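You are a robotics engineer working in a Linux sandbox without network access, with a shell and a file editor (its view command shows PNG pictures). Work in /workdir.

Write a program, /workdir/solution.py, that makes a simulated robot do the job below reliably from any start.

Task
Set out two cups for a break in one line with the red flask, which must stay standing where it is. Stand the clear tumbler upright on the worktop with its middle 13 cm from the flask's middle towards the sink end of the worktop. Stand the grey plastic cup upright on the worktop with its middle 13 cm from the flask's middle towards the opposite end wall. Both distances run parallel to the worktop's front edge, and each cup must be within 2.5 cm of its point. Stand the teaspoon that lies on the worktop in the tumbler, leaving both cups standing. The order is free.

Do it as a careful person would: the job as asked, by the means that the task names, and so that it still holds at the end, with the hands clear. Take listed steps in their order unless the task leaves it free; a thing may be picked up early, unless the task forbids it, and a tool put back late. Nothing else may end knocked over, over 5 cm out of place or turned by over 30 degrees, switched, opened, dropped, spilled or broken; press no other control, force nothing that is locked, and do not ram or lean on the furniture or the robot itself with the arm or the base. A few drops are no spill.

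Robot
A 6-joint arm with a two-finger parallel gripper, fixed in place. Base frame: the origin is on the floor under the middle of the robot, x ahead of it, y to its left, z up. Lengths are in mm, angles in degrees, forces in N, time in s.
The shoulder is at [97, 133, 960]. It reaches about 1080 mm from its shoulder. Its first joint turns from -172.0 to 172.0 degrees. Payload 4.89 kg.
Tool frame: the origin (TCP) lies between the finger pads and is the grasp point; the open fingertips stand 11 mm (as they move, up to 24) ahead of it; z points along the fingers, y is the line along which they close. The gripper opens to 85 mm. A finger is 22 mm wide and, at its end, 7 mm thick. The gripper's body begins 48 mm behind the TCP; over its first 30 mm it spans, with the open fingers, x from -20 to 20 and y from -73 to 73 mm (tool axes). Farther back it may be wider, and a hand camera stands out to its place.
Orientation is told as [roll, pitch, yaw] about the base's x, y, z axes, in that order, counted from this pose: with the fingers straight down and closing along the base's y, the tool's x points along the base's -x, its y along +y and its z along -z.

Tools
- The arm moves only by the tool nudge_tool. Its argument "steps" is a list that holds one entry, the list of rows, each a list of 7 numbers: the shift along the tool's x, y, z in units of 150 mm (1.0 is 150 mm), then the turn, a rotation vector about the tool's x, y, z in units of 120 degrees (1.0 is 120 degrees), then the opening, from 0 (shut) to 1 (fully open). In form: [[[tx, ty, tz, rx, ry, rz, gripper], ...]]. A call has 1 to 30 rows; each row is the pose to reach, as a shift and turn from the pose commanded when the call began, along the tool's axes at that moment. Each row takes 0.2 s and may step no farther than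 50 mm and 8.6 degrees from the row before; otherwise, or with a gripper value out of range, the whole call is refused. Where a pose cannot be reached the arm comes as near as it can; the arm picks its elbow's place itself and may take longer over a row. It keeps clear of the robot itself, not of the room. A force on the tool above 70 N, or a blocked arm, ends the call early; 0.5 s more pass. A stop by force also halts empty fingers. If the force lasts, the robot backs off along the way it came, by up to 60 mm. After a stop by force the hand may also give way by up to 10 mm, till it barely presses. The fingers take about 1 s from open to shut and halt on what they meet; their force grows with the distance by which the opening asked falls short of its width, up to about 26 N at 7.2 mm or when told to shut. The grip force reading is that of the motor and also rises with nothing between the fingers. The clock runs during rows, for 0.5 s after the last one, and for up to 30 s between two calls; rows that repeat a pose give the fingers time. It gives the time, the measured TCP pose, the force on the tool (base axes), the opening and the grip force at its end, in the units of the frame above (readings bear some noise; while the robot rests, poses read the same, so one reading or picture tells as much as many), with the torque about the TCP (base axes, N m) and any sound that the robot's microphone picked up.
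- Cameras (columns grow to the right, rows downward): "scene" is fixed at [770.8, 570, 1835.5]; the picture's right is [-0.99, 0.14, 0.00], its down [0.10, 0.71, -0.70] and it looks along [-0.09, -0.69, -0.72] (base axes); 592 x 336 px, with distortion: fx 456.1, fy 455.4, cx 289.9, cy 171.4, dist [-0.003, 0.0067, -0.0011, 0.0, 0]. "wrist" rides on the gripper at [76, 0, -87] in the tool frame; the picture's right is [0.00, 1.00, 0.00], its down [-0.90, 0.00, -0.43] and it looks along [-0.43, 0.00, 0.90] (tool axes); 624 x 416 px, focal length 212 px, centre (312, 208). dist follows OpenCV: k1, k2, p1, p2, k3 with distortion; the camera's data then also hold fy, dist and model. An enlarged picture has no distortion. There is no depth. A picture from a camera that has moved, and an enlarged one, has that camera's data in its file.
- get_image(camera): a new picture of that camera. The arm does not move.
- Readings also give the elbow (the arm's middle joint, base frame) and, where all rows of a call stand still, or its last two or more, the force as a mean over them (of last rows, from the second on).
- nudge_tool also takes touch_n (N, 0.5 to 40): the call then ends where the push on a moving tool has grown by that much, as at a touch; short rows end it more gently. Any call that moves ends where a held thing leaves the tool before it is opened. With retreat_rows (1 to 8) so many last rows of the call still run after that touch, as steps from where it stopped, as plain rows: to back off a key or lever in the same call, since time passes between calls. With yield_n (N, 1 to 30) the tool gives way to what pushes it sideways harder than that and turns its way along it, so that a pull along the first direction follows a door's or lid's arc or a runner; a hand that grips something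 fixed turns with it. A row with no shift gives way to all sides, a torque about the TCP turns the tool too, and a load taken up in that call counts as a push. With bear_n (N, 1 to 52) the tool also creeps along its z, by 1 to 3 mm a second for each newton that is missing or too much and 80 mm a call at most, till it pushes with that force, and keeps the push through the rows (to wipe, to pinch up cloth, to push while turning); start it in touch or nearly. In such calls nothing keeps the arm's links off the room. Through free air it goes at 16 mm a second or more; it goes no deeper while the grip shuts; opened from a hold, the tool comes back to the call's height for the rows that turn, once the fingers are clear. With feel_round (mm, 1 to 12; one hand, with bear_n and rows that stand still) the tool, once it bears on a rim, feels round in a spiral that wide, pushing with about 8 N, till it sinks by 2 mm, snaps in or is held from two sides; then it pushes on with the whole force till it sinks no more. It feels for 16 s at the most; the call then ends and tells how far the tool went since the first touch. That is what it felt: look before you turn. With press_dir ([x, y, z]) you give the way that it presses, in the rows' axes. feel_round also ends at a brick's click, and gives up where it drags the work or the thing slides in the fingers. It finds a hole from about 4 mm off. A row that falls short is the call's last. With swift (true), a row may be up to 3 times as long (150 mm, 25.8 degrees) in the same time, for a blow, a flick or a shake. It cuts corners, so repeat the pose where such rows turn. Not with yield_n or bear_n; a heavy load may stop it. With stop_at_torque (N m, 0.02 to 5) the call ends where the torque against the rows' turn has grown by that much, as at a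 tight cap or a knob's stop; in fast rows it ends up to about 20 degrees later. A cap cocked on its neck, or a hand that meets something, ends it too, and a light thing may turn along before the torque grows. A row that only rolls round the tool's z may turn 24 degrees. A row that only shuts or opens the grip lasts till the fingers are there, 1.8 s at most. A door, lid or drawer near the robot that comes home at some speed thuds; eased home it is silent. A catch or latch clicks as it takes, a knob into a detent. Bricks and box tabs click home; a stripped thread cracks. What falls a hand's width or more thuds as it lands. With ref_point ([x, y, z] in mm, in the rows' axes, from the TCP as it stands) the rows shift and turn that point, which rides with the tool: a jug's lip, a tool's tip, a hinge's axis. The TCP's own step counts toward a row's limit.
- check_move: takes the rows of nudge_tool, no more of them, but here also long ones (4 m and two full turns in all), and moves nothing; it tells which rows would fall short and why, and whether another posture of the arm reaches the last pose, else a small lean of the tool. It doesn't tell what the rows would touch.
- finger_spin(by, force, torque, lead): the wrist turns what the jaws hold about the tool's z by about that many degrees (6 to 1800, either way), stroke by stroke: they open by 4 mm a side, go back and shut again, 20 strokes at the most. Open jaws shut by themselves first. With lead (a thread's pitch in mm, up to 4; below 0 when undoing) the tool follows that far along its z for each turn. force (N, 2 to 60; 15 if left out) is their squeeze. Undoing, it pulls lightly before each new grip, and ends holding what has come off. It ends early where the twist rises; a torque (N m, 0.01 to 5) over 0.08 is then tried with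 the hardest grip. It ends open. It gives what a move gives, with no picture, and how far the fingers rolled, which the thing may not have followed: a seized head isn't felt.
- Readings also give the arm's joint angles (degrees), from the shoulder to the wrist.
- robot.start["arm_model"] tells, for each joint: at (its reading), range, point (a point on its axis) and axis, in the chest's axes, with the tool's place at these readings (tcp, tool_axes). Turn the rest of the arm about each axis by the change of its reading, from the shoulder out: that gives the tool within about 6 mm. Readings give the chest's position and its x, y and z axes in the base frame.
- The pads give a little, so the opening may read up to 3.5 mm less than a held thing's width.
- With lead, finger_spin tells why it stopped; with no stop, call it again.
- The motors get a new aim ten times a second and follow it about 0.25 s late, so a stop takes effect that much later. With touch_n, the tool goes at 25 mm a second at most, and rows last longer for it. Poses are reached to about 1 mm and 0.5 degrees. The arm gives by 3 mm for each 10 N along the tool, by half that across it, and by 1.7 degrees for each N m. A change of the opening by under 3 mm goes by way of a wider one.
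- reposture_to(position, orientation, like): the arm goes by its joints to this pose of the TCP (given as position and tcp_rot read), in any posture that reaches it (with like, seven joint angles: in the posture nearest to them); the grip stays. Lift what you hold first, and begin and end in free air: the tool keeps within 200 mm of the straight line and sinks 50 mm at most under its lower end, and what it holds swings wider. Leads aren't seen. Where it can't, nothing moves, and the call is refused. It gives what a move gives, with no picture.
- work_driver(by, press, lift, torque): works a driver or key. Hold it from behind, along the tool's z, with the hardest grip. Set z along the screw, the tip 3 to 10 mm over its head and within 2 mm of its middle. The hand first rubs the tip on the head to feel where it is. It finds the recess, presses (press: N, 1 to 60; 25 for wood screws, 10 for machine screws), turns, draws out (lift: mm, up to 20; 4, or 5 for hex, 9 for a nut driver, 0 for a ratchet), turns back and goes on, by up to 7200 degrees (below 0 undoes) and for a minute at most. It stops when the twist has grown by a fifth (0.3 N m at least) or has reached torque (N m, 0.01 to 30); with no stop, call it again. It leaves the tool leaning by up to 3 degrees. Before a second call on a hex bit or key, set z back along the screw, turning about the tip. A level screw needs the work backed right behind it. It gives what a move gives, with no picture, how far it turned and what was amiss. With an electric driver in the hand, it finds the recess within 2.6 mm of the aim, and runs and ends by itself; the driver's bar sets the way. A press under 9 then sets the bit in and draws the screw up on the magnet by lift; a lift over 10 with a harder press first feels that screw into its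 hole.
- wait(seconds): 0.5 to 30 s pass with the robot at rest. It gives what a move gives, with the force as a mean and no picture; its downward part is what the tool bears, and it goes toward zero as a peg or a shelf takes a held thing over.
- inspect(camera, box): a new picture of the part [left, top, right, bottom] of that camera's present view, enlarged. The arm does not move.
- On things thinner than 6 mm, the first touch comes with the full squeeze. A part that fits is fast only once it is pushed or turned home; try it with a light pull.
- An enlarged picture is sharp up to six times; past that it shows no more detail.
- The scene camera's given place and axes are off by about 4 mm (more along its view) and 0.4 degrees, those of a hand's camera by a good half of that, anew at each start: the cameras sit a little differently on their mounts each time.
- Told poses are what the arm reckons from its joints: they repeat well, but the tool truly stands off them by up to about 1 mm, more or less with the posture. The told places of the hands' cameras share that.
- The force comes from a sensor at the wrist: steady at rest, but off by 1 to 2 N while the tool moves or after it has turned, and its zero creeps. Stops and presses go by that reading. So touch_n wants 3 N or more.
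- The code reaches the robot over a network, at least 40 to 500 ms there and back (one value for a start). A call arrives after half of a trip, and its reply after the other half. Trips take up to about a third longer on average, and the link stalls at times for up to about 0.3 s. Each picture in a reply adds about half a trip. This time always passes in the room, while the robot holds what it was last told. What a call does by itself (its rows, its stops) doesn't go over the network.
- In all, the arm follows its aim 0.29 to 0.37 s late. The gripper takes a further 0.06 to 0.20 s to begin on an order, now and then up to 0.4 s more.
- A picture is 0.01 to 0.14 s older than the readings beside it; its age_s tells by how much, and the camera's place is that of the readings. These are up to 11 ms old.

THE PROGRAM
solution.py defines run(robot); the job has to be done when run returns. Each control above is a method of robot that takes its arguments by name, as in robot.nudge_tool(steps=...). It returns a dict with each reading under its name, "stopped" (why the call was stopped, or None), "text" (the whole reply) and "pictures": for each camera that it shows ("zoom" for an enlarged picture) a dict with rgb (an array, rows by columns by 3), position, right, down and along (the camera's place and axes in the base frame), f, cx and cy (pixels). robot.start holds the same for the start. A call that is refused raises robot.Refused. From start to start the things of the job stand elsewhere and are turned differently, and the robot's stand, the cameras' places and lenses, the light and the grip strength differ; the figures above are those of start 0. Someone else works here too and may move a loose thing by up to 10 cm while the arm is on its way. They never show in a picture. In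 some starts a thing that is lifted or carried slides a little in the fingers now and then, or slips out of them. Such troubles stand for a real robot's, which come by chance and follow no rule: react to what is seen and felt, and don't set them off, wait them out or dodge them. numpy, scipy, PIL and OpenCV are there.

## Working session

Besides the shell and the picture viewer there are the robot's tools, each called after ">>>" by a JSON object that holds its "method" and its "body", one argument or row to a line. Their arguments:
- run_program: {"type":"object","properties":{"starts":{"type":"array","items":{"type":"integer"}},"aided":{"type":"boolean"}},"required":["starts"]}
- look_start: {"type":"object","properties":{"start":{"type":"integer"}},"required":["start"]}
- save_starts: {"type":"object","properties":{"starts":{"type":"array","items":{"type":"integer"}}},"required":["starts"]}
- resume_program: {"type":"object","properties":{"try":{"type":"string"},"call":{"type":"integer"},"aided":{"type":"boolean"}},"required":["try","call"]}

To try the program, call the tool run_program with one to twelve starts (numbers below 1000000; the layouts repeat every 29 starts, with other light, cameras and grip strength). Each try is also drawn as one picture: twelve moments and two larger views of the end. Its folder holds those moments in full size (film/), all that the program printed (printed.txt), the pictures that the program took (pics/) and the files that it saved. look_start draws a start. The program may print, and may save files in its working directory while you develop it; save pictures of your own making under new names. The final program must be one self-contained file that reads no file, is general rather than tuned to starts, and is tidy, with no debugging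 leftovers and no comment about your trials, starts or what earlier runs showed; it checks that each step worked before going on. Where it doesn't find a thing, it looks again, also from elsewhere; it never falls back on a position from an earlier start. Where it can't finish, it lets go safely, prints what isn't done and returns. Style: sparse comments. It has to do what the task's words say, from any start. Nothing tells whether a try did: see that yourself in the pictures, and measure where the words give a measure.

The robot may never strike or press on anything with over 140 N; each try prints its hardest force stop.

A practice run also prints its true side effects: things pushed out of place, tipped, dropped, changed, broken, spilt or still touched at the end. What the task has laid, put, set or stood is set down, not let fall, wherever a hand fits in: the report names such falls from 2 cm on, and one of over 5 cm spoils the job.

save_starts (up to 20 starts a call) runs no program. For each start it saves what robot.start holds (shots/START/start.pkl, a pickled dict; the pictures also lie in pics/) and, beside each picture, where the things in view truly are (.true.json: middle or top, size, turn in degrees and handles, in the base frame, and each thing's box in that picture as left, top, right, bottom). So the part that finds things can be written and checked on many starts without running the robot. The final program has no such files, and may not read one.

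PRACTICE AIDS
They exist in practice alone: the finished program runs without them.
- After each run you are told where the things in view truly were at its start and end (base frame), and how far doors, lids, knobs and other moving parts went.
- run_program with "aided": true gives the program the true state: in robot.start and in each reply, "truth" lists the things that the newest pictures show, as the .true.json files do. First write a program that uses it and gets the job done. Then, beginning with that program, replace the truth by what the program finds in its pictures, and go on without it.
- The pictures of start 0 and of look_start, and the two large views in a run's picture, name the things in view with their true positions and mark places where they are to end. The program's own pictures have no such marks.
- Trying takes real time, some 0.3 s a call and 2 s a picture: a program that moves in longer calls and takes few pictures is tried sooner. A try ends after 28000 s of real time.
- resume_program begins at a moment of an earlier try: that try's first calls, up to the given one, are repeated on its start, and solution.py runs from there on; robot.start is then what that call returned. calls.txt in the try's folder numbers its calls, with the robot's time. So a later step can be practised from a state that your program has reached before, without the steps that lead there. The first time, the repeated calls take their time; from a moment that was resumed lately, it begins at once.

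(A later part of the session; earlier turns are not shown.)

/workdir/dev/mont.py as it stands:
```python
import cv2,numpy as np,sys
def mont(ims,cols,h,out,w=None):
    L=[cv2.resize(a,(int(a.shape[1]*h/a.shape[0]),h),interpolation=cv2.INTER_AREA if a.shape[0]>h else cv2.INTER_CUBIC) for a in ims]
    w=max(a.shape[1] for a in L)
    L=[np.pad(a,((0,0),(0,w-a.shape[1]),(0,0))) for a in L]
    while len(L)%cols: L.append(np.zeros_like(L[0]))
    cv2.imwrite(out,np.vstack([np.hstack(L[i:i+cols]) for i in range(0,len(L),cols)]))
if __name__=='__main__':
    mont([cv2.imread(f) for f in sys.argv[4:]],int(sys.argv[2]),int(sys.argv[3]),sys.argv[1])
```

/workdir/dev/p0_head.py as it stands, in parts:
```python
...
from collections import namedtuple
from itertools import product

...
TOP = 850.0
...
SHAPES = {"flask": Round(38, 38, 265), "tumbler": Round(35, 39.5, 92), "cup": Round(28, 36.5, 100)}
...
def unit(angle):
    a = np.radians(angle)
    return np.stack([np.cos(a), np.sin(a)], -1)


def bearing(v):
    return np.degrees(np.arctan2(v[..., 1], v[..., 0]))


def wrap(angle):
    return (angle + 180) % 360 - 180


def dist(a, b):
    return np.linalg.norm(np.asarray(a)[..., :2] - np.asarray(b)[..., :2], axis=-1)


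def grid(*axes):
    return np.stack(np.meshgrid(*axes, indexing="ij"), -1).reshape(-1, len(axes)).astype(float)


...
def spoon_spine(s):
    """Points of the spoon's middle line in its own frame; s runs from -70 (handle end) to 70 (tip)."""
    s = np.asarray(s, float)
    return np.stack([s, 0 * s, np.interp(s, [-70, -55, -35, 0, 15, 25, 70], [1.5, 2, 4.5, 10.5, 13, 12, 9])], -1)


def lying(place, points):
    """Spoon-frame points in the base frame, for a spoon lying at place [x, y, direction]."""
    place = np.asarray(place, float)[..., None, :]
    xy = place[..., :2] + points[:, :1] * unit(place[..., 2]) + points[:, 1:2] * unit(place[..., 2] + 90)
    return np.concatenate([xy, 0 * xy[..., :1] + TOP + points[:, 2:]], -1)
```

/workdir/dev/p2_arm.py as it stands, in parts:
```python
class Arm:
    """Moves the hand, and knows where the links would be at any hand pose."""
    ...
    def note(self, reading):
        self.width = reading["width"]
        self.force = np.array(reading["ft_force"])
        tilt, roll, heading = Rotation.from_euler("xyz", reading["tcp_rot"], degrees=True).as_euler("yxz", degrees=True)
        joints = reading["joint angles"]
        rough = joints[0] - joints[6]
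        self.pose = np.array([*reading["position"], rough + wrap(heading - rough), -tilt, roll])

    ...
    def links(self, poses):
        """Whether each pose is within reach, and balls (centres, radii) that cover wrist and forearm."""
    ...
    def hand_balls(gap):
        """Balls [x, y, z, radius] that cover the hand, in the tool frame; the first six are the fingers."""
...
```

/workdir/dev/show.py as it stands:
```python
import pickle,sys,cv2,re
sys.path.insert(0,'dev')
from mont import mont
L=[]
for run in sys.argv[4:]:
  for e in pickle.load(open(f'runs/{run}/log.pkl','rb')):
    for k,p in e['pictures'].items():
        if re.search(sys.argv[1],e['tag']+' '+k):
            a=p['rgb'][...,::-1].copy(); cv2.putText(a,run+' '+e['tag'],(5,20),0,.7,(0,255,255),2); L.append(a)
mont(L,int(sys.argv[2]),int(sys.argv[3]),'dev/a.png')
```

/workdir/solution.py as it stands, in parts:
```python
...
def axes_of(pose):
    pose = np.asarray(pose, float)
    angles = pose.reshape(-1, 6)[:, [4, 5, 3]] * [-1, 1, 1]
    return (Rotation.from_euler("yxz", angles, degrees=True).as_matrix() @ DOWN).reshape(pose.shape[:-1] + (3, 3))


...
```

View /workdir/runs/004_start7/film.png

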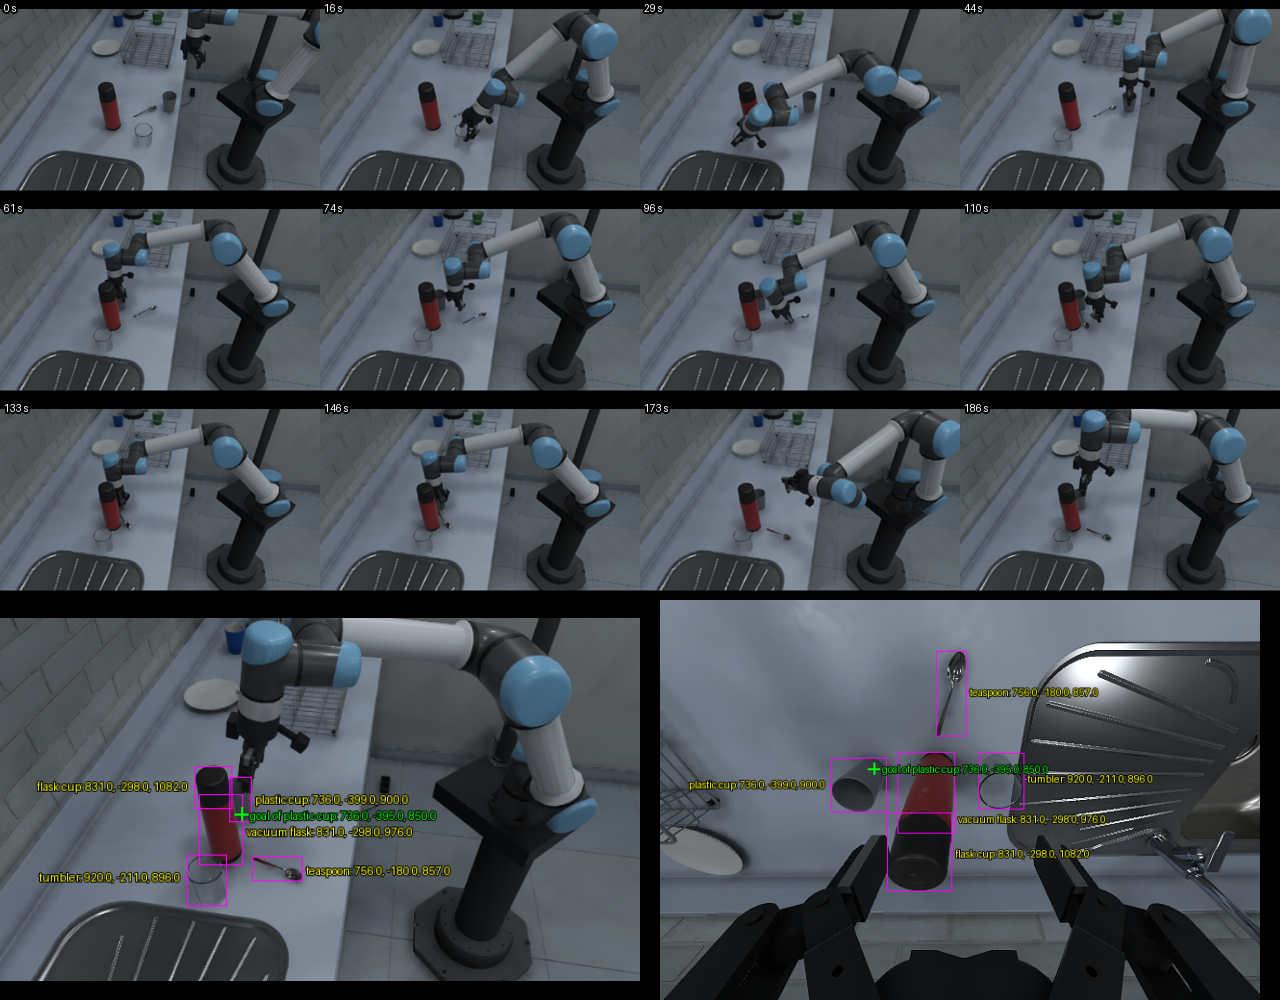

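```bash
cd /workdir; cat > dev/inhand.py <<'E'
import pickle,glob,sys,re,numpy as np
sys.path.insert(0,'.')
import solution as S
for d in sorted(glob.glob(sys.argv[1])):
    L=pickle.load(open(d+'/log.pkl','rb')); o=[]
    for e in L:
        t=e['tag'].split()
        if t[0] in('lift','carried') and 'wrist' in e['pictures']:
            r=e['raw'][t[1]]; o.append(f"{t[0][0]}{t[1][0]}{((np.array(r['centre'])-e['pose'][:3])@S.axes_of(e['pose'])).round().astype(int)}t{r['tilt']}")
    T=open(d+'/trace.txt').read().split('\n')
    f=[re.search(r'w (\S+ \S+)',T[i-1]).group(1) for i,l in enumerate(T) if l.startswith('LOOK lift')]
    print(d[-7:],*o,f)
E
python3 dev/inhand.py 'runs/004*'
```

```text
_start1 lt[20  0 24]t0 ct[20  1 23]t1 lc[ 6  0 34]t0 cc[ 5  0 35]t0 ls[27  0 37]t0 cs[26  0 36]t80 ['78.8 30.4', '72.7 30.3', '8.3 32.1']
start11 lt[ 5  1 31]t0 ct[ 5  0 31]t0 lc[ 0  0 36]t0 cc[ 0  0 35]t0 ls[ 77  27 116]t5 ls[27  0 37]t4 cs[27  0 37]t81 ['78.8 24.6', '73.2 25.0', '0.0 20.6', '8.4 9.3']
start12 lt[ 2 -1 31]t0 ct[ 3 -2 32]t0 lc[ 0 -1 35]t0 cc[ 0 -1 35]t0 ls[19  4 47]t2 cs[ 3 -1 57]t108 ['77.5 24.5', '72.4 24.6', '8.5 6.9']
start13 lt[ 4  0 32]t0 ct[ 7  0 38]t1 lc[ 1  0 36]t0 cc[ 1  0 28]t1 ls[26  0 37]t0 cs[22 -1 38]t84 ['77.2 24.7', '71.6 23.9', '8.4 17.5']
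start16 lt[ 5  1 32]t0 ct[ 4  0 32]t0 lc[ 0  0 35]t0 cc[ 0  1 35]t1 ls[26  0 37]t0 cs[25  0 40]t85 ['78.8 32.5', '72.8 33.8', '8.4 12.1']
_start2 lt[16  0 27]t0 ct[16  1 26]t1 lc[14  1 33]t0 cc[14  0 33]t1 ls[25  1 36]t0 cs[26  0 36]t81 ['77.5 29.4', '72.0 29.8', '8.5 10.5']
_start3 lt[ 0  0 32]t0 ct[ 0  1 32]t0 lc[ 0  0 35]t0 cc[ 0  0 36]t0 ls[32  0 30]t5 cs[31  0 29]t85 ['78.8 30.8', '73.2 32.5', '8.4 7.9']
_start4 lt[13  0 29]t0 ct[12  0 29]t1 lc[ 0 -1 36]t0 cc[ 0  0 35]t1 ls[27  0 36]t0 cs[27 -1 36]t80 ['77.6 35.3', '72.8 35.1', '8.4 35.7']
_start6 lt[ 5  1 31]t0 ct[ 5  0 30]t1 lc[ 0  0 36]t0 cc[ 0  1 36]t0 ls[27  0 37]t0 cs[27 -1 37]t80 ['79.1 25.5', '72.8 25.5', '8.4 10.0']
_start7 lt[15  1 27]t0 ct[16  0 27]t0 lc[ 0  0 36]t0 cc[-1  1 36]t1 ls[30  3 30]t87 ls[35  0 22]t0 ['78.9 33.0', '72.9 34.8', '2.7 14.8', '8.4 12.7']
_start8 lt[ 3  0 30]t0 ct[ 3 -1 33]t0 lc[ 0 -1 36]t0 cc[ 0  0 35]t0 ls[30  1 31]t0 cs[29  0 32]t81 ['79.1 31.1', '73.2 32.1', '8.4 21.5']
_start9 lt[ 6 -1 32]t0 ct[ 6 -1 32]t0 lc[-1  0 35]t0 cc[ 0  0 35]t0 ls[26  0 37]t0 cs[26 -1 37]t81 ['78.0 21.4', '72.8 21.1', '8.4 8.3']
```

```bash
cd /workdir; python3 dev/show.py '(survey|lift spoon|carried spoon).*wrist' 4 290 004_start7 004_start12 004_start2 004_start3
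```

```text
(no output)
```

View /workdir/dev/a.png

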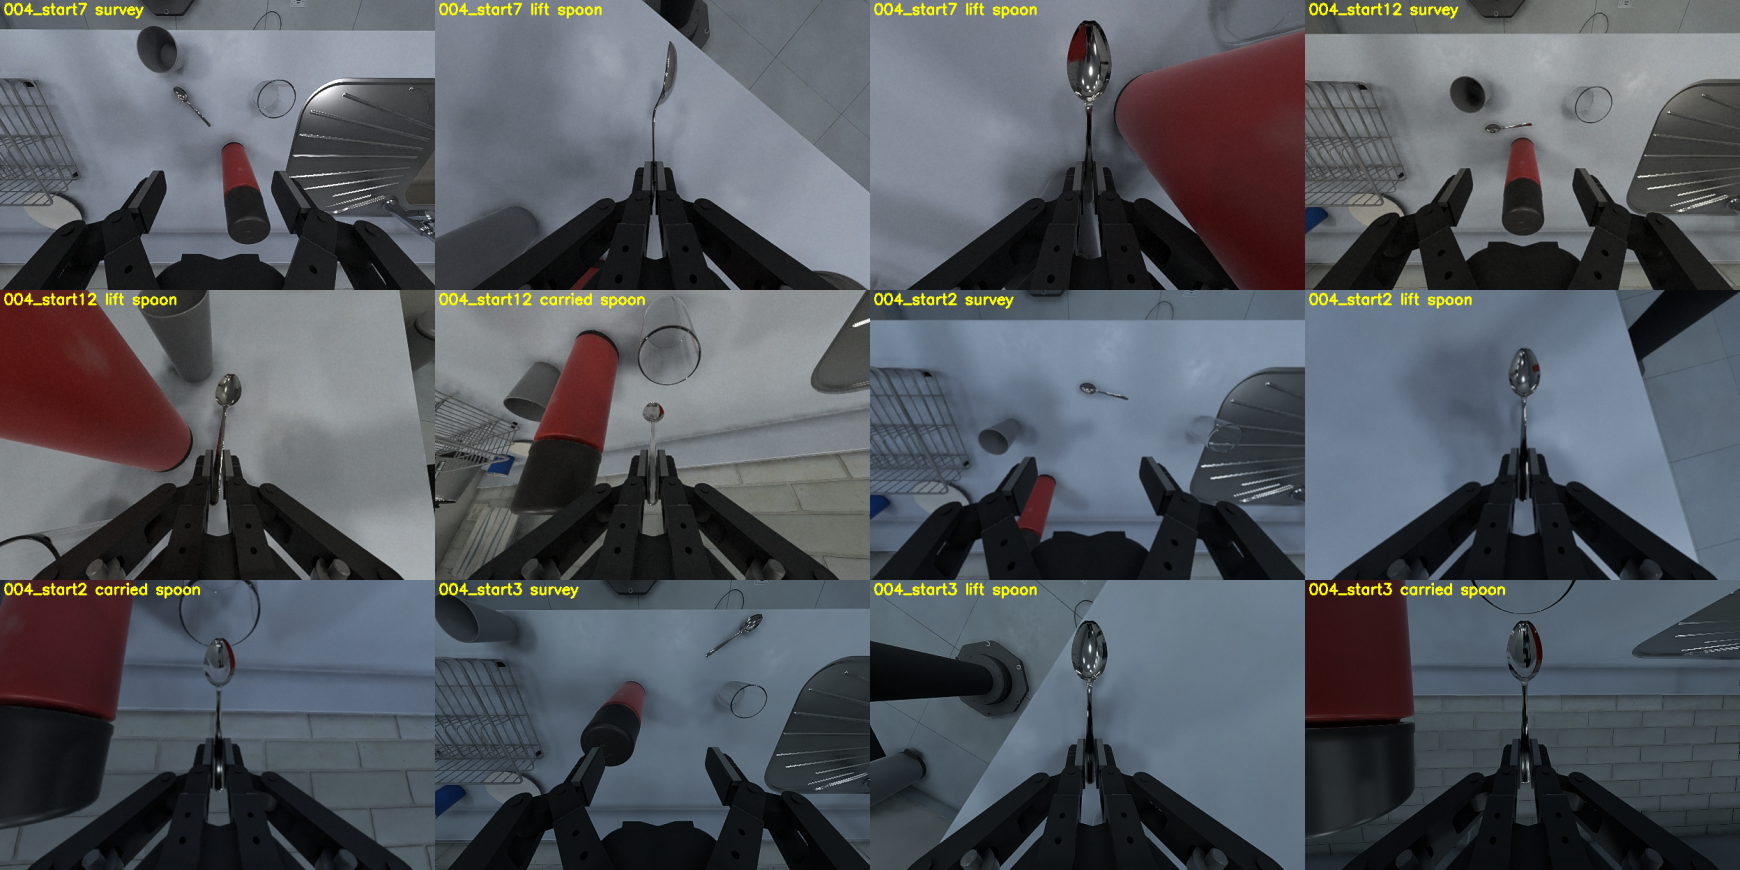

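```bash
cd /workdir; sed -n '/^spoon/,$p' runs/004_start2/trace.txt | grep -v LOOK | cut -c1-110 | head -11; sed -n 40,50p runs/004_start2/calls.txt | tr '\n' ';'
cat dev/p0_head.py dev/p2_arm.py > solution.py; cat >> solution.py <<'E'
def run(robot):
    arm=Arm(robot); t=[robot.start['clock']]
    def g(gs,say=True):
        r=robot.nudge_tool(steps=[[[0.]*6+[x/85] for x in gs]]); arm.note(r)
        if say: print(gs,round(r['clock']-t[0],1),r['position'][2],r['ft_force'][2],r['width'],r['gripper_force'],[ (x['yaw'],x['tilt']) for x in r['truth'] if x['name']=='teaspoon'])
        t[0]=r['clock']
    for o,gs in [(26,[17,9,0,0,0]),(14,[9,5,0,0,0]),(14,[0,0,0]),(26,[0,0,0]),(26,[0]),(14,[9,5,0,0,0]),(None,[0,0,0]),(26,[22,18,15,12,10,8,6,4,2,0,0]),(26,[1,1,1,1]),(14,[1,1,1,1]),(18,[0,0]),(26,[17,9,0,0,0])]:
        if o: g([o,o],False)
        print(o,end=' '); g(gs)
E
```

```text
spoon 2.048371265022787 [-36.   0.  28.   0.] [ 752.  -248.8  875.5   30.   -28.     0. ]
    72.3 5 None [615.9, -378.5, 1180.1] [0.1, -0.3, -45.0] F [0.7, -1.2, 0.0] w 26.5 0.0 None {}
    76.5 16 None [764.0, -241.5, 922.2] [0.3, 27.9, 30.1] F [-0.1, 2.6, -3.4] w 26.5 0.1 None {}
    79.7 10 6 [752.1, -248.7, 883.3] [-0.1, 28.2, 29.8] F [-0.2, 0.3, 0.4] w 26.0 0.1 None {}
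    82.3 13 4 [752.1, -248.5, 876.2] [-0.1, 28.2, 29.8] F [0.1, -0.5, 0.2] w 26.0 0.0 stopped in row 10: the f
stopped in row 10: the force on the tool changed by as much as was asked; the commanded pose now lies on the r
    84.0 4 None [752.1, -248.6, 877.3] [0.3, 27.9, 30.0] F [-0.2, -0.4, 0.1] w 26.5 0.1 None {}
    86.4 5 None [752.1, -248.6, 877.2] [0.3, 28.0, 30.0] F [-0.2, -0.2, -0.6] w 14.0 0.0 None {}
    88.1 4 None [751.7, -249.5, 877.0] [-0.3, 27.9, 30.1] F [0.2, -1.0, -0.3] w 14.0 0.0 None {}
    95.8 5 None [751.6, -249.5, 877.0] [-0.3, 27.9, 30.2] F [0.1, -0.3, 0.1] w 8.5 10.7 None {}
    98.2 8 None [763.4, -242.6, 924.1] [-0.3, 27.9, 30.2] F [-0.2, -0.5, -0.8] w 8.5 10.5 None {}
40 69.5 s get_image;41 72.3 s nudge_tool;42 76.5 s nudge_tool;43 76.7 s get_image;44 79.7 s nudge_tool;45 82.3 s nudge_tool;46 84.0 s nudge_tool;47 86.4 s nudge_tool;48 88.1 s nudge_tool;49 95.8 s nudge_tool;50 98.2 s nudge_tool;
```

>>> {"method": "resume_program", "body": {
  "try": "runs/004_start2",
  "call": 46,
  "aided": true
}}

```text
start 2: the program ran to its end; ended at 126 s after 23 calls; force stops 0; side effects: spoon is still touched; picture: runs/005_start2/film.png
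truly, at the start (base frame, mm): tumbler middle [996.0, -128.0, 896.0], turned -14.0 degrees; right worktop top [508.0, -748.0, 850.0], turned -135.0 degrees; plastic cup middle [594.0, -537.0, 900.0], turned -130.0 degrees; teaspoon middle [717.0, -269.0, 857.0], turned -150.0 degrees; vacuum flask middle [803.0, -637.0, 976.0], turned -135.0 degrees; flask cup middle [803.0, -637.0, 1082.0], turned -135.0 degrees
truly, at the end (base frame, mm): tumbler middle [895.0, -546.0, 896.0], turned -69.0 degrees; right worktop top [508.0, -748.0, 850.0], turned -135.0 degrees; plastic cup middle [712.0, -728.0, 900.0], turned -91.0 degrees; teaspoon middle [717.0, -269.0, 857.0], turned -151.0 degrees; vacuum flask middle [803.0, -637.0, 976.0], turned -135.0 degrees; flask cup middle [803.0, -637.0, 1082.0], turned -135.0 degrees
26 [17, 9, 0, 0, 0] 2.4 877.2 -0.1 8.5 30.4 [(-150.0, 1)]
14 [9, 5, 0, 0, 0] 2.4 877.2 0.0 8.5 30.6 [(-150.0, 0)]
14 [0, 0, 0] 1.8 877.2 -0.3 8.5 30.8 [(-150.0, 0)]
26 [0, 0, 0] 1.8 877.2 -0.3 8.5 31.1 [(-150.0, 0)]
26 [0] 1.6 877.2 -0.3 8.5 30.8 [(-150.0, 0)]
14 [9, 5, 0, 0, 0] 2.2 877.2 -0.1 8.5 30.6 [(-150.0, 0)]
None [0, 0, 0] 1.4 877.2 0.0 8.5 30.2 [(-150.0, 0)]
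26 [22, 18, 15, 12, 10, 8, 6, 4, 2, 0, 0] 3.3 877.2 0.0 8.5 20.9 [(-150.0, 0)]
26 [1, 1, 1, 1] 2.3 877.2 -0.3 8.5 31.1 [(-151.0, 0)]
14 [1, 1, 1, 1] 2.1 877.2 -0.5 8.5 31.1 [(-151.0, 0)]
18 [0, 0] 1.7 877.2 -0.3 8.5 30.8 [(-151.0, 0)]
26 [17, 9, 0, 0, 0] 2.6 877.2 -0.3 8.5 30.6 [(-151.0, 0)]
```

```bash
cd /workdir; cat > dev/p1_view.py <<'E'
def climb(score, start, spans, rounds=4):
    """Maximise score by ever finer grids around start; gives the best value and where it is."""
    best, spans = np.asarray(start, float), np.asarray(spans, float)
    for _ in range(rounds):
        trials = best + grid(*[np.linspace(-s, s, 9) for s in spans])
        values = score(trials)
        best, spans = trials[values.argmax()], spans * 0.35
    return values.max(), best


def ring(radius, height, count=48):
    """Points on a level circle and their tangents."""
    angle = np.arange(count) * 360 / count
    return np.c_[radius * unit(angle), 0 * angle + height], np.c_[unit(angle + 90), 0 * angle]


def spoon_outline(grow=0.0):
    """Points and tangents of the spoon's outline in its own frame: 24 on the bowl, then 24 on the handle."""
    turn = unit(np.linspace(-160, 160, 24))
    s = np.tile(np.linspace(-66, 16, 12), 2)
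    half = np.maximum(np.interp(s, [-60, -35, 0, 16], [4.8, 4.4, 2.8, 2]) + grow, 0) * np.repeat([-1, 1], 12)
    points = spoon_spine(np.r_[47 + (23 + grow) * turn[:, 0], s])
    points[:, 1] = np.r_[(14 + grow) * turn[:, 1], half]
    tangents = np.r_[unit(bearing(turn[:, ::-1] * [-23, 14])), unit(np.repeat([0, 180], 12))]
    return points, np.c_[tangents, np.zeros(48)]


def outline(name):
    return spoon_outline() if name == "spoon" else ring(SHAPES[name].rim - 1.2, SHAPES[name].height - 0.5)


def balls_of(name, place):
    """Balls [x, y, z, radius] that fill a thing."""
    if name == "spoon":
        return np.c_[lying(place, spoon_spine([-62, -46, -30, -14, 2, 18, 38, 56])), [9] * 6 + [15] * 2]
    shape = SHAPES[name]
    return grid([place[0]], [place[1]], TOP + np.arange(20, shape.height - 10, 20), [shape.rim])


def edge_field(gray, blur, floor):
    """Edge direction as a double-angle vector, of length near 1 wherever the slope is well above floor."""
    gx, gy = (ndimage.gaussian_filter(gray, blur, order=order) for order in ((0, 1), (1, 0)))
    tensor = cv2.GaussianBlur(np.dstack([gx * gx - gy * gy, 2 * gx * gy, gx * gx + gy * gy]), (0, 0), blur)
    return tensor[..., :2] / (tensor[..., 2:] + floor ** 2)


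class View:
    """One picture, and how well a thing at a given place would explain it."""

    def __init__(self, picture, offset=0.0):
        self.eye = picture["position"] + offset
        self.axes = np.array([picture["right"], picture["down"], picture["along"]])
        self.focal = np.array([picture["f"], picture.get("fy", picture["f"])])
        self.centre = np.array([picture["cx"], picture["cy"]]) - 0.5
        rgb = np.asarray(picture["rgb"], np.float32)
        if picture.get("dist") is not None:
            matrix = np.r_[np.c_[np.diag(self.focal), self.centre], [[0, 0, 1]]]
            maps = cv2.initUndistortRectifyMap(matrix, np.array(picture["dist"], float), None, matrix,
                                               rgb.shape[1::-1], cv2.CV_32FC1)
            rgb = cv2.remap(rgb, *maps, cv2.INTER_CUBIC, borderMode=cv2.BORDER_REPLICATE).clip(0, 255)
        self.colour = np.log(rgb + 12)
        self.gray = self.colour[..., 1:].mean(2)
        self.red = cv2.GaussianBlur(((self.colour[..., 0] - self.colour[..., 1:].max(2) - 0.15) / 0.3).clip(0, 1), (0, 0), 0.7)
        self.edges = edge_field(self.gray, 0.8, 0.02)
        self.clear = np.ones(self.gray.shape, np.float32)

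    def hide(self, balls):
        """Mark the parts of the picture that the balls cover."""
        rows, cols = self.gray.shape
        pixels = grid(np.arange(1.5, rows, 4), np.arange(1.5, cols, 4))[:, ::-1]
        rays = np.c_[(pixels - self.centre) / self.focal, np.ones(len(pixels))] @ self.axes
        rays /= np.linalg.norm(rays, axis=1, keepdims=True)
        to = balls[:, :3] - self.eye
        graze = np.sum(to ** 2, 1) - balls[:, 3] ** 2
        covered = ((rays @ to.T > np.sqrt(np.abs(graze))) & (graze > 0)).any(1)
        self.clear *= cv2.resize(np.float32(~covered).reshape(-1, (cols + 2) // 4), (cols, rows))

    def project(self, points):
        local = (points - self.eye) @ self.axes.T
        return local[..., :2] / np.maximum(local[..., 2:], 1) * self.focal + self.centre

    def sample(self, image, points):
        pixels = np.float32(self.project(points).clip(-9, 9999))
        values = cv2.remap(image, pixels.reshape((-1,) + pixels.shape[-2:]), None, cv2.INTER_LINEAR)
        return values.reshape(pixels.shape[:-1] + image.shape[2:])

    def shows(self, points):
        return self.sample(self.clear, points).mean(-1)

    def agreement(self, points, ahead, edges=None):
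        """Per point, how well the picture's edge there runs towards the point ahead of it."""
        across = unit(2 * bearing(self.project(ahead) - self.project(points)) + 180)
        return np.sum(self.sample(self.edges if edges is None else edges, points) * across, -1)

    def plan(self, centre, half, height, cell=2.0):
        """Edges as seen from straight above, were they all at the given height; also each cell's place."""
        steps = np.arange(-half, half + cell, cell)
        x, y = np.meshgrid(centre[0] + steps, centre[1] + steps)
        cells = np.dstack([x, y, 0 * x + TOP + height])
        seen = cv2.erode(np.float32(self.sample(self.clear, cells) > 0.99), np.ones((9, 9)))
        return edge_field(self.sample(self.gray, cells), 0.9, 0.015) * seen[..., None], cells

    def proposals(self, name, centre, half, allowed, count):
        """The places whose surroundings look most like the thing's outline."""
        points, tangents = outline(name)
        edges, cells = self.plan(centre, half + 80, points[:, 2].mean())
        turns = np.arange(0, 360, 5) if name == "spoon" else [0]
        scores = []
        for turn in turns:
            col, row = np.round(lying([0, 0, turn], points)[:, :2] / 2 + 37).astype(int).T
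            kernel = np.zeros((75, 75, 2), np.float32)
            kernel[row, col] = unit(2 * (bearing(tangents) + turn) + 180)
            scores.append(sum(cv2.filter2D(edges[..., k], -1, kernel[..., k]) for k in (0, 1)))
        best = np.max(scores, 0) * allowed(cells) * (dist(cells, centre) < half)
        peaks = np.argwhere((best == ndimage.maximum_filter(best, 11)) & (best > 0.2 * len(points)))
        peaks = sorted(peaks, key=lambda at: -best[tuple(at)])[:count]
        return [np.r_[cells[r, c, :2], turns[np.argmax([s[r, c] for s in scores])]] for r, c in peaks]

    def fit_rim(self, name, near, span=8.0, rise=0.0):
        """Score and place of a standing cup; with rise, the rim's height may differ by that much."""
        points, tangents = outline(name)

        def match(shifts, edges=None):
            at = points + np.c_[shifts, np.zeros(len(shifts))][:, None, :3]
            return self.agreement(at, at + tangents, edges).mean(1)

        shift = np.r_[climb(match, near[:2], [span, span])[1], 0]
        if rise:
            sharp = edge_field(self.gray, 1.2, 0.06)
            shift = climb(lambda s: match(s, sharp), shift, [rise] * 3, 5)[1]
        radius, height = SHAPES[name].rim, SHAPES[name].height
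        inside, outside = (self.sample(self.colour, ring(radius + step, height)[0] + shift) for step in (-10, 8))
        darker = np.median((outside - inside).mean(1))
        tint = np.ptp(np.median(inside, 0) - np.median(self.colour[::8, ::8], (0, 1)))
        looks_right = np.interp(darker, [0.08, 0.2], [0.4, 1] if name == "cup" else [1, 0.4])
        looks_right *= np.interp(tint, [0.25, 0.45], [1, 0.4 if name == "cup" else 1])
        return match(shift[None])[0] * looks_right, shift[:2]

    def match_spoon(self, put):
        """Scores for spoon poses, where put takes spoon-frame points to the base frame for each pose."""
        points, tangents = spoon_outline()
        agreed = self.agreement(put(points), put(points + tangents))
        shape = np.sqrt(agreed[:, :24].mean(1).clip(0.01) * agreed[:, 24:].mean(1).clip(0.01))
        inside, outside = (self.sample(self.gray, put(spoon_outline(grow)[0])) for grow in (-2.5, 3.5))
        stands_out = np.tanh(np.abs(outside - inside) / 0.3)
        return shape * (0.4 + 0.6 * np.sqrt(stands_out[:, :24].mean(1) * stands_out[:, 24:].reshape(-1, 2, 12).min(1).mean(1)))

    def fit(self, name, near, span=8.0):
        if name == "spoon":
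            return climb(lambda places: self.match_spoon(lambda p: lying(places, p)), near, [span, span, 8])
        return self.fit_rim(name, near, span)

    def match_flask(self, places, margin):
        """Red just inside the outline of the flask's band, and none just outside it."""
        radius, low, high = SHAPES["flask"].rim, TOP + 11, TOP + 198
        facing = bearing(self.eye[:2] - places)[:, None]
        limb = np.degrees(np.arccos(np.minimum(radius / dist(places, self.eye), 1)))[:, None]
        around = np.r_[np.repeat([-1, 1], 10), np.tile(np.linspace(-0.7, 0.7, 10), 2)]
        heights = np.r_[np.tile(np.linspace(low + 15, high - 15, 10), 2), np.repeat([low, high], 10)]
        red = []
        for step in (-margin, margin):
            xy = places[:, None] + (radius + np.repeat([step, 0], 20))[:, None] * unit(facing + limb * around)
            z = heights + np.repeat([0, 0, -step, step], 10) * 1.5
            red.append(self.sample(self.red, np.dstack([xy, 0 * facing + z])))
        return (red[0] * (1 - red[1])).mean(1)

    def find_flask(self, centre, half):
        steps = np.arange(-half, half, 12)
        places = centre[:2] + grid(steps, steps)
        scores = np.concatenate([self.match_flask(part, 12) for part in np.array_split(places, 8)])
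        place = climb(lambda p: self.match_flask(p, 6) + self.match_flask(p, 2), places[scores.argmax()], [16, 16])[1]
        return self.match_flask(place[None], 6)[0], place
E
cat > dev/data.py <<'E'
import pickle,glob,json,numpy as np,sys,os
sys.path.insert(0,'.')
import types
S=types.ModuleType('S')
exec(compile('\n\n'.join(open(f'dev/{f}.py').read() for f in ('p0_head','p1_view','p2_arm','p3_job') if os.path.exists(f'dev/{f}.py')),'S','exec'),S.__dict__)
np.set_printoptions(precision=2,suppress=True,linewidth=200)
NAMES={'tumbler':'tumbler','plastic cup':'cup','vacuum flask':'flask','teaspoon':'spoon'}
class R: start=pickle.load(open('shots/0/start.pkl','rb'))
arm=S.Arm(R)
def view(e,cam,off=0):
    v=S.View(e['pictures'][cam],off)
    if e['pose'] is not None:
        h=arm.hand_balls(e['width']); h[:,:3]=e['pose'][:3]+h[:,:3]@S.axes_of(e['pose']).T
        _,c,r=arm.links(e['pose'][None]); v.hide(np.r_[h,np.c_[c[0],r]])
    return v
def entries(pat,tags):
    import re
    for d in sorted(glob.glob(pat)):
        if not os.path.exists(d+'/log.pkl'): continue
        for k,e in enumerate(pickle.load(open(d+'/log.pkl','rb'))):
            for cam in e['pictures']:
                if re.search(tags,e['tag']+' '+cam): yield d[5:],k,e,cam
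E
cat > dev/ev1.py <<'E'
from data import *
import time
res=[]
for d,k,e,cam in entries('runs/00[34]*','^(survey|mid|again)'):
    v=view(e,cam); raw=e['raw']; t=time.time()
    if 'flask' not in raw: continue
    fl=np.array(raw['flask']['centre'][:2])
    s,p=v.find_flask(np.array([60,0]),1150); res.append((d,k,cam,'flask',1,s,0,S.dist(p,fl)))
    front=300 if d.endswith('start6') else 440
    allowed=lambda c:(c[...,:2]@S.unit(-45)>front)&(S.dist(c,[60,0])<1100)
    for n in('tumbler','cup','spoon'):
        if n not in raw or raw[n]['centre'][2]>905: continue
        tr=np.r_[raw[n]['centre'][:2],raw[n]['yaw']]
        F=[v.fit(n,p) for p in v.proposals(n,fl-150*S.unit(-45),650,allowed,40 if n=='spoon' else 8)]
        ok=lambda p:S.dist(p,tr)<25 and(n!='spoon' or abs(S.wrap(p[2]-tr[2]))<20)
        g=max([f for f in F if ok(f[1])],key=lambda f:f[0],default=(0,tr)); b=max([f[0] for f in F if not ok(f[1])],default=0)
        res.append((d,k,cam,n,v.shows(S.lying(tr,S.outline(n)[0])),g[0],b,S.dist(g[1],tr)))
print(time.time()-t)
for cam in('wrist','scene'):
  for n in('flask','tumbler','cup','spoon'):
    r=[x for x in res if x[2]==cam and x[3]==n]; a=np.array([x[4:] for x in r]); vis=a[:,0]>.9
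    print(cam,n,len(r),vis.sum(),'true',np.percentile(a[vis,1],[0,10,50]),'false',np.percentile(a[:,2],[50,90,100]),'err',np.percentile(a[vis,3],[50,90,100]))
    for x in r:
        if x[4]>.9 and x[5]<max(x[6]+.1,.45): print('     ',x[:2],np.array(x[4:]))
E
time python3 dev/ev1.py
```

```text
7.455700635910034
wrist flask 38 38 true [0.3  0.41 0.78] false [0. 0. 0.] err [ 1.85  4.8  50.64]
      ('004_start3', 1) [1.   0.3  0.   2.31]
      ('004_start3', 15) [1.   0.33 0.   2.15]
      ('004_start7', 21) [1.   0.34 0.   2.  ]
      ('004_start7', 26) [ 1.    0.32  0.   50.64]
      ('004_start7', 31) [1.   0.44 0.   2.05]
wrist tumbler 38 30 true [-0.    0.    0.01] false [0.05 0.14 0.45] err [11.76 16.91 19.39]
      ('003_start0', 1) [ 1.    0.02  0.03 15.65]
      ('003_start12', 1) [1.   0.   0.16 7.64]
      ('003_start12', 25) [ 1.    0.01  0.03 16.34]
      ('003_start12', 31) [ 1.    0.02  0.03 19.39]
      ('003_start12', 37) [ 1.    0.03  0.03 14.03]
      ('003_start5', 19) [ 1.    0.02  0.04 11.66]
      ('004_start1', 1) [ 1.   -0.    0.13  6.7 ]
      ('004_start11', 1) [ 1.    0.01  0.07 15.65]
      ('004_start11', 15) [0.94 0.01 0.06 1.08]
      ('004_start11', 20) [0.92 0.   0.02 3.11]
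      ('004_start12', 1) [1.   0.01 0.45 9.79]
      ('004_start12', 6) [1.   0.01 0.16 1.13]
      ('004_start13', 1) [ 1.    0.22  0.04 16.  ]
      ('004_start13', 15) [ 1.    0.    0.03 12.99]
      ('004_start16', 1) [ 1.    0.03  0.09 13.61]
      ('004_start2', 1) [1.   0.01 0.05 2.  ]
      ('004_start2', 15) [ 1.   -0.    0.02  8.21]
      ('004_start3', 1) [ 1.    0.01  0.04 16.79]
      ('004_start3', 15) [ 1.    0.01  0.11 13.38]
      ('004_start4', 1) [1.   0.01 0.04 7.03]
      ('004_start6', 1) [1.   0.01 0.06 7.06]
      ('004_start6', 15) [ 1.    0.    0.06 14.28]
      ('004_start7', 1) [1.   0.03 0.06 8.22]
      ('004_start7', 21) [ 1.    0.1   0.08 11.87]
      ('004_start7', 26) [1.   0.01 0.02 2.99]
      ('004_start7', 31) [1.   0.06 0.14 5.44]
      ('004_start8', 1) [1.   0.01 0.12 7.31]
      ('004_start8', 16) [ 1.    0.05  0.12 12.54]
      ('004_start9', 1) [ 1.    0.04  0.04 18.62]
      ('004_start9', 15) [ 1.    0.03  0.05 18.  ]
wrist cup 38 27 true [-0.02  0.    0.01] false [0.02 0.06 0.48] err [13.78 17.88 20.02]
      ('003_start0', 1) [ 1.    0.01  0.01 13.51]
      ('003_start12', 1) [ 1.    0.02  0.4  11.79]
      ('003_start12', 25) [ 1.    0.01  0.01 13.81]
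      ('003_start12', 31) [ 1.   -0.    0.01 16.77]
      ('003_start12', 37) [ 1.    0.01  0.01 15.84]
      ('003_start5', 1) [1.   0.01 0.02 8.96]
      ('003_start5', 19) [ 1.    0.01  0.02 13.89]
      ('004_start1', 1) [ 1.   -0.02  0.03 10.44]
      ('004_start1', 15) [1.   0.01 0.01 5.06]
      ('004_start11', 1) [ 1.    0.02  0.03 17.86]
      ('004_start11', 20) [ 1.    0.    0.03 12.42]
      ('004_start12', 1) [ 1.    0.02  0.47 10.64]
      ('004_start12', 6) [1.   0.05 0.05 4.83]
      ('004_start13', 1) [ 1.    0.02  0.48 10.85]
      ('004_start13', 15) [ 1.    0.    0.01 16.76]
      ('004_start16', 1) [ 1.    0.02  0.02 16.49]
      ('004_start16', 16) [ 1.    0.01  0.04 12.73]
      ('004_start2', 1) [ 1.    0.01  0.03 13.15]
      ('004_start3', 15) [ 1.    0.03  0.05 18.39]
      ('004_start4', 1) [ 1.    0.01  0.01 11.23]
      ('004_start6', 1) [ 1.    0.02  0.02 20.02]
      ('004_start6', 15) [ 1.    0.    0.02 11.89]
      ('004_start7', 1) [ 1.    0.02  0.03 16.91]
      ('004_start7', 26) [ 0.98  0.    0.02 13.78]
      ('004_start7', 31) [ 1.    0.01  0.05 14.79]
      ('004_start8', 1) [ 1.    0.01  0.06 14.62]
      ('004_start9', 1) [ 1.    0.01  0.02 17.92]
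wrist spoon 37 37 true [0.57 0.63 0.72] false [0.55 0.58 0.6 ] err [2.   3.21 4.28]
      ('004_start11', 20) [1.   0.64 0.57 2.09]
      ('004_start6', 1) [1.   0.57 0.6  2.68]
      ('004_start6', 15) [1.   0.62 0.57 2.82]
      ('004_start7', 26) [1.   0.59 0.55 1.26]
      ('004_start9', 1) [1.   0.59 0.52 2.07]
scene flask 38 38 true [0.61 0.7  0.85] false [0. 0. 0.] err [ 6.81 12.51 14.56]
scene tumbler 38 36 true [-0.08  0.    0.  ] false [0.15 0.26 0.28] err [12.03 21.88 23.18]
      ('003_start0', 2) [ 1.   0.   0.2 22.1]
      ('003_start0', 20) [1.   0.01 0.19 4.79]
      ('003_start12', 2) [1.   0.   0.08 0.  ]
      ('003_start12', 20) [1.   0.   0.01 0.  ]
      ('003_start12', 26) [1.   0.   0.02 0.  ]
      ('003_start12', 32) [1.   0.   0.01 0.  ]
      ('003_start12', 38) [1.   0.   0.01 0.  ]
      ('003_start5', 2) [1.   0.   0.15 0.  ]
      ('003_start5', 20) [ 1.   -0.08  0.19 13.22]
      ('004_start1', 2) [ 1.    0.    0.14 20.03]
      ('004_start1', 16) [ 1.    0.    0.13 17.92]
      ('004_start11', 16) [1.   0.35 0.15 7.03]
      ('004_start11', 21) [1.   0.35 0.16 6.85]
      ('004_start12', 2) [1.   0.   0.08 0.  ]
      ('004_start12', 7) [1.  0.  0.1 0. ]
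      ('004_start12', 21) [1.   0.   0.01 0.  ]
      ('004_start13', 2) [ 1.    0.    0.13 11.51]
      ('004_start13', 16) [ 1.    0.    0.09 14.41]
      ('004_start16', 2) [ 1.    0.01  0.19 22.09]
      ('004_start16', 17) [1.   0.3  0.28 9.43]
      ('004_start2', 2) [1.   0.   0.14 0.  ]
      ('004_start2', 16) [ 1.    0.    0.12 11.47]
      ('004_start3', 2) [ 1.    0.    0.15 10.19]
      ('004_start3', 16) [1.   0.   0.15 7.34]
      ('004_start4', 2) [ 1.    0.    0.05 19.89]
      ('004_start4', 17) [ 1.    0.    0.06 21.66]
      ('004_start6', 2) [ 1.    0.    0.17 23.18]
      ('004_start6', 16) [ 1.    0.    0.11 14.05]
      ('004_start7', 2) [ 1.    0.    0.26 22.36]
      ('004_start7', 16) [ 1.    0.    0.27 14.32]
      ('004_start7', 22) [ 1.    0.    0.25 14.32]
      ('004_start7', 27) [ 1.    0.    0.23 14.32]
      ('004_start7', 32) [ 1.    0.    0.23 15.73]
      ('004_start8', 17) [ 1.    0.    0.28 20.81]
      ('004_start9', 2) [ 1.    0.    0.23 17.14]
      ('004_start9', 16) [ 1.    0.    0.25 12.55]
scene cup 38 35 true [-0.02  0.    0.  ] false [0.06 0.11 0.16] err [10.76 17.05 20.02]
      ('003_start0', 2) [ 1.   -0.02  0.07 17.75]
      ('003_start12', 2) [1.   0.   0.03 0.  ]
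      ('003_start12', 20) [1.   0.   0.01 0.  ]
      ('003_start12', 26) [1.   0.   0.01 0.  ]
      ('003_start12', 32) [1. 0. 0. 0.]
      ('003_start12', 38) [1.   0.   0.01 0.  ]
      ('003_start5', 2) [1.   0.01 0.07 3.87]
      ('003_start5', 20) [ 1.    0.    0.08 17.3 ]
      ('004_start1', 2) [ 1.    0.05  0.02 16.68]
      ('004_start1', 16) [1.   0.   0.05 9.88]
      ('004_start11', 2) [ 1.    0.    0.06 15.16]
      ('004_start11', 16) [ 1.    0.    0.16 15.79]
      ('004_start11', 21) [ 1.    0.    0.15 15.79]
      ('004_start12', 2) [1.   0.   0.03 0.  ]
      ('004_start12', 7) [1.   0.   0.02 0.  ]
      ('004_start12', 21) [1.   0.   0.01 0.  ]
      ('004_start13', 2) [ 1.    0.    0.05 12.36]
      ('004_start13', 16) [ 1.    0.06  0.03 14.3 ]
      ('004_start16', 2) [ 1.    0.06  0.07 19.25]
      ('004_start16', 17) [0.97 0.11 0.13 5.42]
      ('004_start2', 16) [ 1.    0.05  0.05 16.1 ]
      ('004_start3', 2) [ 1.    0.06  0.06 10.76]
      ('004_start3', 16) [1.   0.   0.05 0.  ]
      ('004_start4', 17) [1.   0.   0.03 9.09]
      ('004_start6', 2) [ 1.    0.    0.05 20.02]
      ('004_start6', 16) [1.   0.01 0.01 7.25]
      ('004_start7', 2) [ 1.    0.06  0.09 13.32]
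      ('004_start7', 16) [ 1.    0.06  0.09 13.57]
      ('004_start7', 22) [1.   0.07 0.1  7.61]
      ('004_start7', 27) [1.   0.06 0.07 3.41]
      ('004_start7', 32) [1.   0.07 0.06 7.74]
      ('004_start8', 2) [ 1.    0.    0.11 15.46]
      ('004_start8', 17) [ 1.    0.    0.12 13.23]
      ('004_start9', 2) [ 1.    0.07  0.06 15.89]
      ('004_start9', 16) [ 1.    0.11  0.07 12.59]
scene spoon 37 37 true [0.46 0.59 0.75] false [0.47 0.58 0.61] err [ 6.67 14.32 15.39]
      ('003_start5', 2) [1.   0.58 0.51 8.26]
      ('003_start5', 20) [1.   0.61 0.59 8.03]
      ('004_start11', 21) [1.   0.63 0.6  3.09]
      ('004_start2', 16) [1.   0.61 0.53 7.41]
      ('004_start7', 2) [1.   0.52 0.49 3.1 ]
      ('004_start7', 16) [1.   0.46 0.47 2.61]
      ('004_start7', 27) [1.   0.55 0.49 2.06]
real	7m32.291s
user	7m25.087s
sys	0m13.711s
```

```bash
cd /workdir; python3 - <<'E'
s=open('dev/p1_view.py').read()
s=s.replace('''def climb(score, start, spans, rounds=4):''','''def climb(score, start, spans, rounds=5):''')
s=s.replace('''    for _ in range(rounds):
        trials = best + grid(*[np.linspace(-s, s, 9) for s in spans])
        values = score(trials)
        best, spans = trials[values.argmax()], spans * 0.35''','''    for count in [7] + [5] * (rounds - 1):
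        trials = best + grid(*[np.linspace(-s, s, count) for s in spans])
        values = score(trials)
        best, spans = trials[values.argmax()], spans * 0.4''')
s=s.replace('''        local = (points - self.eye) @ self.axes.T
        return local[..., :2] / np.maximum(local[..., 2:], 1) * self.focal + self.centre

    def sample(self, image, points):
        pixels = np.float32(self.project(points).clip(-9, 9999))
        values = cv2.remap(image, pixels.reshape((-1,) + pixels.shape[-2:]), None, cv2.INTER_LINEAR)
        return values.reshape(pixels.shape[:-1] + image.shape[2:])
''','''        """Columns and rows of base-frame points."""
        local = np.float32(self.axes @ points.reshape(-1, 3).T - (self.axes @ self.eye)[:, None])
        depth = np.maximum(local[2], 1)
        return [(local[k] / depth * float(self.focal[k]) + float(self.centre[k])).reshape(points.shape[:-1]) for k in (0, 1)]

    def sample(self, image, points):
        cols, rows = (p.clip(-9, 999).reshape(-1, points.shape[-2]) for p in self.project(points))
        return cv2.remap(image, cols, rows, cv2.INTER_LINEAR).reshape(points.shape[:-1] + image.shape[2:])
''')
s=s.replace('''        across = unit(2 * bearing(self.project(ahead) - self.project(points)) + 180)
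        return np.sum(self.sample(self.edges if edges is None else edges, points) * across, -1)''','''        dx, dy = np.subtract(self.project(ahead), self.project(points))
        edge = self.sample(self.edges if edges is None else edges, points)
        return (edge[..., 0] * (dy * dy - dx * dx) - edge[..., 1] * 2 * dx * dy) / (dx * dx + dy * dy + 1e-9)''')
s=s.replace("at = points + np.c_[shifts, np.zeros(len(shifts))][:, None, :3]","at = points + np.c_[shifts, np.full(len(shifts), TOP)][:, None, :3]")
s=s.replace("[span, span])[1], 0]","[span, span])[1], TOP]")
a=s.index("        shape = np.sqrt(agreed"); b=s.index("    def fit(self")
s=s[:a]+'''        bowl = agreed[:, :24].reshape(-1, 4, 6).mean(2)
        shape = np.sqrt((bowl.mean(1) / 2 + bowl.min(1) / 2).clip(0.01) * agreed[:, 24:].mean(1).clip(0.01))
        inside, outside = (self.sample(self.gray, put(spoon_outline(grow)[0])) for grow in (-2.5, 3.5))
        stands_out = np.tanh(np.abs(outside - inside) / 0.3)
        return shape * (0.4 + 0.6 * np.sqrt(stands_out[:, :24].mean(1) * stands_out[:, 24:].reshape(-1, 2, 12).min(1).mean(1)))

    def fit_spoon(self, near, span=8.0):
        score, place = climb(lambda places: self.match_spoon(lambda p: lying(places, p)), near, [span, span, 7], 4)
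        around = np.linalg.norm(self.sample(self.edges, lying(place, spoon_outline(11)[0])), axis=1)
        return score * np.interp(around.mean(), [0.3, 0.7], [1, 0.6]), place

'''+s[b:]
s=s.replace('''        if name == "spoon":
            return climb(lambda places: self.match_spoon(lambda p: lying(places, p)), near, [span, span, 8])
        return self.fit_rim(name, near, span)''','''        return self.fit_spoon(near, span) if name == "spoon" else self.fit_rim(name, near, span)''')
s=s.replace("def spoon_outline(","@lru_cache\ndef spoon_outline(")
open('dev/p1_view.py','w').write(s)
s=open('dev/ev1.py').read()
s=s.replace("    for x in r:\n        if x[4]>.9 and x[5]<max(x[6]+.1,.45): print('     ',x[:2],np.array(x[4:]))","    for x in sorted([x for x in r if x[4]>.9 and x[5]<max(x[6]+.1,.45)],key=lambda x:x[5]-x[6])[:4]: print('     ',x[:2],np.array(x[4:]))").replace("40 if n","25 if n").replace("survey|mid|again","survey|mid")
open('dev/ev1.py','w').write(s)
E
sed -i 's/from itertools import product/from functools import lru_cache/' dev/p0_head.py
export OMP_NUM_THREADS=1 OPENBLAS_NUM_THREADS=1; time python3 dev/ev1.py
```

```text
3.8216633796691895
wrist flask 30 30 true [0.3  0.59 0.82] false [0. 0. 0.] err [1.86 4.8  5.26]
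      ('004_start3', 1) [1.   0.3  0.   2.44]
      ('004_start3', 15) [1.   0.33 0.   2.24]
wrist tumbler 30 22 true [0.64 0.73 0.91] false [0.49 0.51 0.54] err [3.91 5.01 5.43]
wrist cup 30 20 true [0.94 0.95 0.98] false [0.38 0.47 0.49] err [2.82 4.4  5.41]
wrist spoon 30 30 true [0.43 0.52 0.62] false [0.4  0.45 0.46] err [2.27 4.55 8.01]
      ('004_start6', 1) [1.   0.43 0.46 2.71]
      ('004_start6', 15) [1.   0.53 0.46 2.79]
      ('004_start8', 1) [1.   0.45 0.36 8.01]
scene flask 30 30 true [0.61 0.67 0.84] false [0. 0. 0.] err [ 6.77 12.78 14.67]
scene tumbler 30 28 true [0.41 0.59 0.85] false [0.46 0.56 0.57] err [ 8.17 14.27 18.7 ]
      ('004_start12', 21) [ 1.    0.41  0.34 18.7 ]
      ('003_start5', 20) [ 1.    0.5   0.42 10.07]
      ('003_start12', 20) [ 1.    0.43  0.35 15.68]
scene cup 30 27 true [0.39 0.55 0.93] false [0.75 0.89 0.9 ] err [ 5.93 15.43 22.85]
      ('004_start7', 16) [1.   0.53 0.89 7.93]
      ('004_start3', 16) [ 1.    0.39  0.47 18.81]
      ('004_start11', 16) [1.   0.9  0.9  2.63]
      ('004_start1', 2) [1.   0.9  0.89 5.5 ]
scene spoon 30 30 true [0.   0.37 0.51] false [0.35 0.46 0.48] err [ 7.07 13.51 14.91]
      ('004_start7', 2) [1.   0.   0.37 0.  ]
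      ('004_start7', 16) [1.   0.   0.34 0.  ]
      ('004_start16', 2) [1.   0.37 0.46 7.07]
      ('004_start16', 17) [1.   0.38 0.46 7.06]
real	4m12.368s
user	4m2.274s
sys	0m10.309s
```

```bash
cd /workdir; cat > dev/ev2.py <<'E'
from data import *
from mont import mont
import cv2,cProfile,pstats
out=[]
def main():
  for d,k,e,cam in entries('runs/004*[678]','^(survey)'):
    v=view(e,cam); raw=e['raw']
    fl=np.array(raw['flask']['centre'][:2]); v.find_flask(np.array([60,0]),1150)
    front=300 if d.endswith('start6') else 440
    allowed=lambda c:(c[...,:2]@S.unit(-45)>front)&(S.dist(c,[60,0])<1100)
    n='spoon'; tr=np.r_[raw[n]['centre'][:2],raw[n]['yaw']]
    F=sorted([v.fit(n,p) for p in v.proposals(n,fl-150*S.unit(-45),650,allowed,25)],key=lambda f:-f[0])
    for s,p in [v.fit(n,tr,12)]+[f for f in F if S.dist(f[1],tr)>20][:3]:
        a,b=np.meshgrid(np.arange(-100,100,.5),np.arange(35,-35,-.5))
        P=S.lying(p,np.c_[a.ravel(),b.ravel(),0*a.ravel()+8]).reshape(a.shape+(3,))
        im=v.sample(e['pictures'][cam]['rgb'],P)[...,::-1].copy(); cv2.putText(im,f'{d[9:]} {cam} {s:.2f}',(2,16),0,.6,(0,255,255),1); out.append(im)
cProfile.run('main()','/tmp/p'); pstats.Stats('/tmp/p').sort_stats('cumtime').print_stats(14)
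mont(out,4,120,'dev/a.png')
E
export OMP_NUM_THREADS=1 OPENBLAS_NUM_THREADS=1; python3 dev/ev2.py | tail -18 | cut -c1-130
```

```text
   ncalls  tottime  percall  cumtime  percall filename:lineno(function)
        1    0.000    0.000   30.111   30.111 {built-in method builtins.exec}
        1    0.001    0.001   30.111   30.111 <string>:1(<module>)
        1    0.032    0.032   30.110   30.110 /workdir/dev/ev2.py:5(main)
        8    0.044    0.005   26.990    3.374 S:184(proposals)
      576    0.238    0.000   25.292    0.044 {built-in method builtins.sum}
     1728    0.006    0.000   25.055    0.014 S:194(<genexpr>)
     1152   25.048    0.022   25.048    0.022 {filter2D}
      216    0.012    0.000    1.486    0.007 S:79(climb)
      208    0.000    0.000    1.474    0.007 S:235(fit)
      208    0.003    0.000    1.473    0.007 S:230(fit_spoon)
      832    0.001    0.000    1.355    0.002 S:231(<lambda>)
      832    0.024    0.000    1.354    0.002 S:220(match_spoon)
        8    0.002    0.000    1.296    0.162 S:252(find_flask)
      152    0.296    0.002    1.286    0.008 S:238(match_flask)
```

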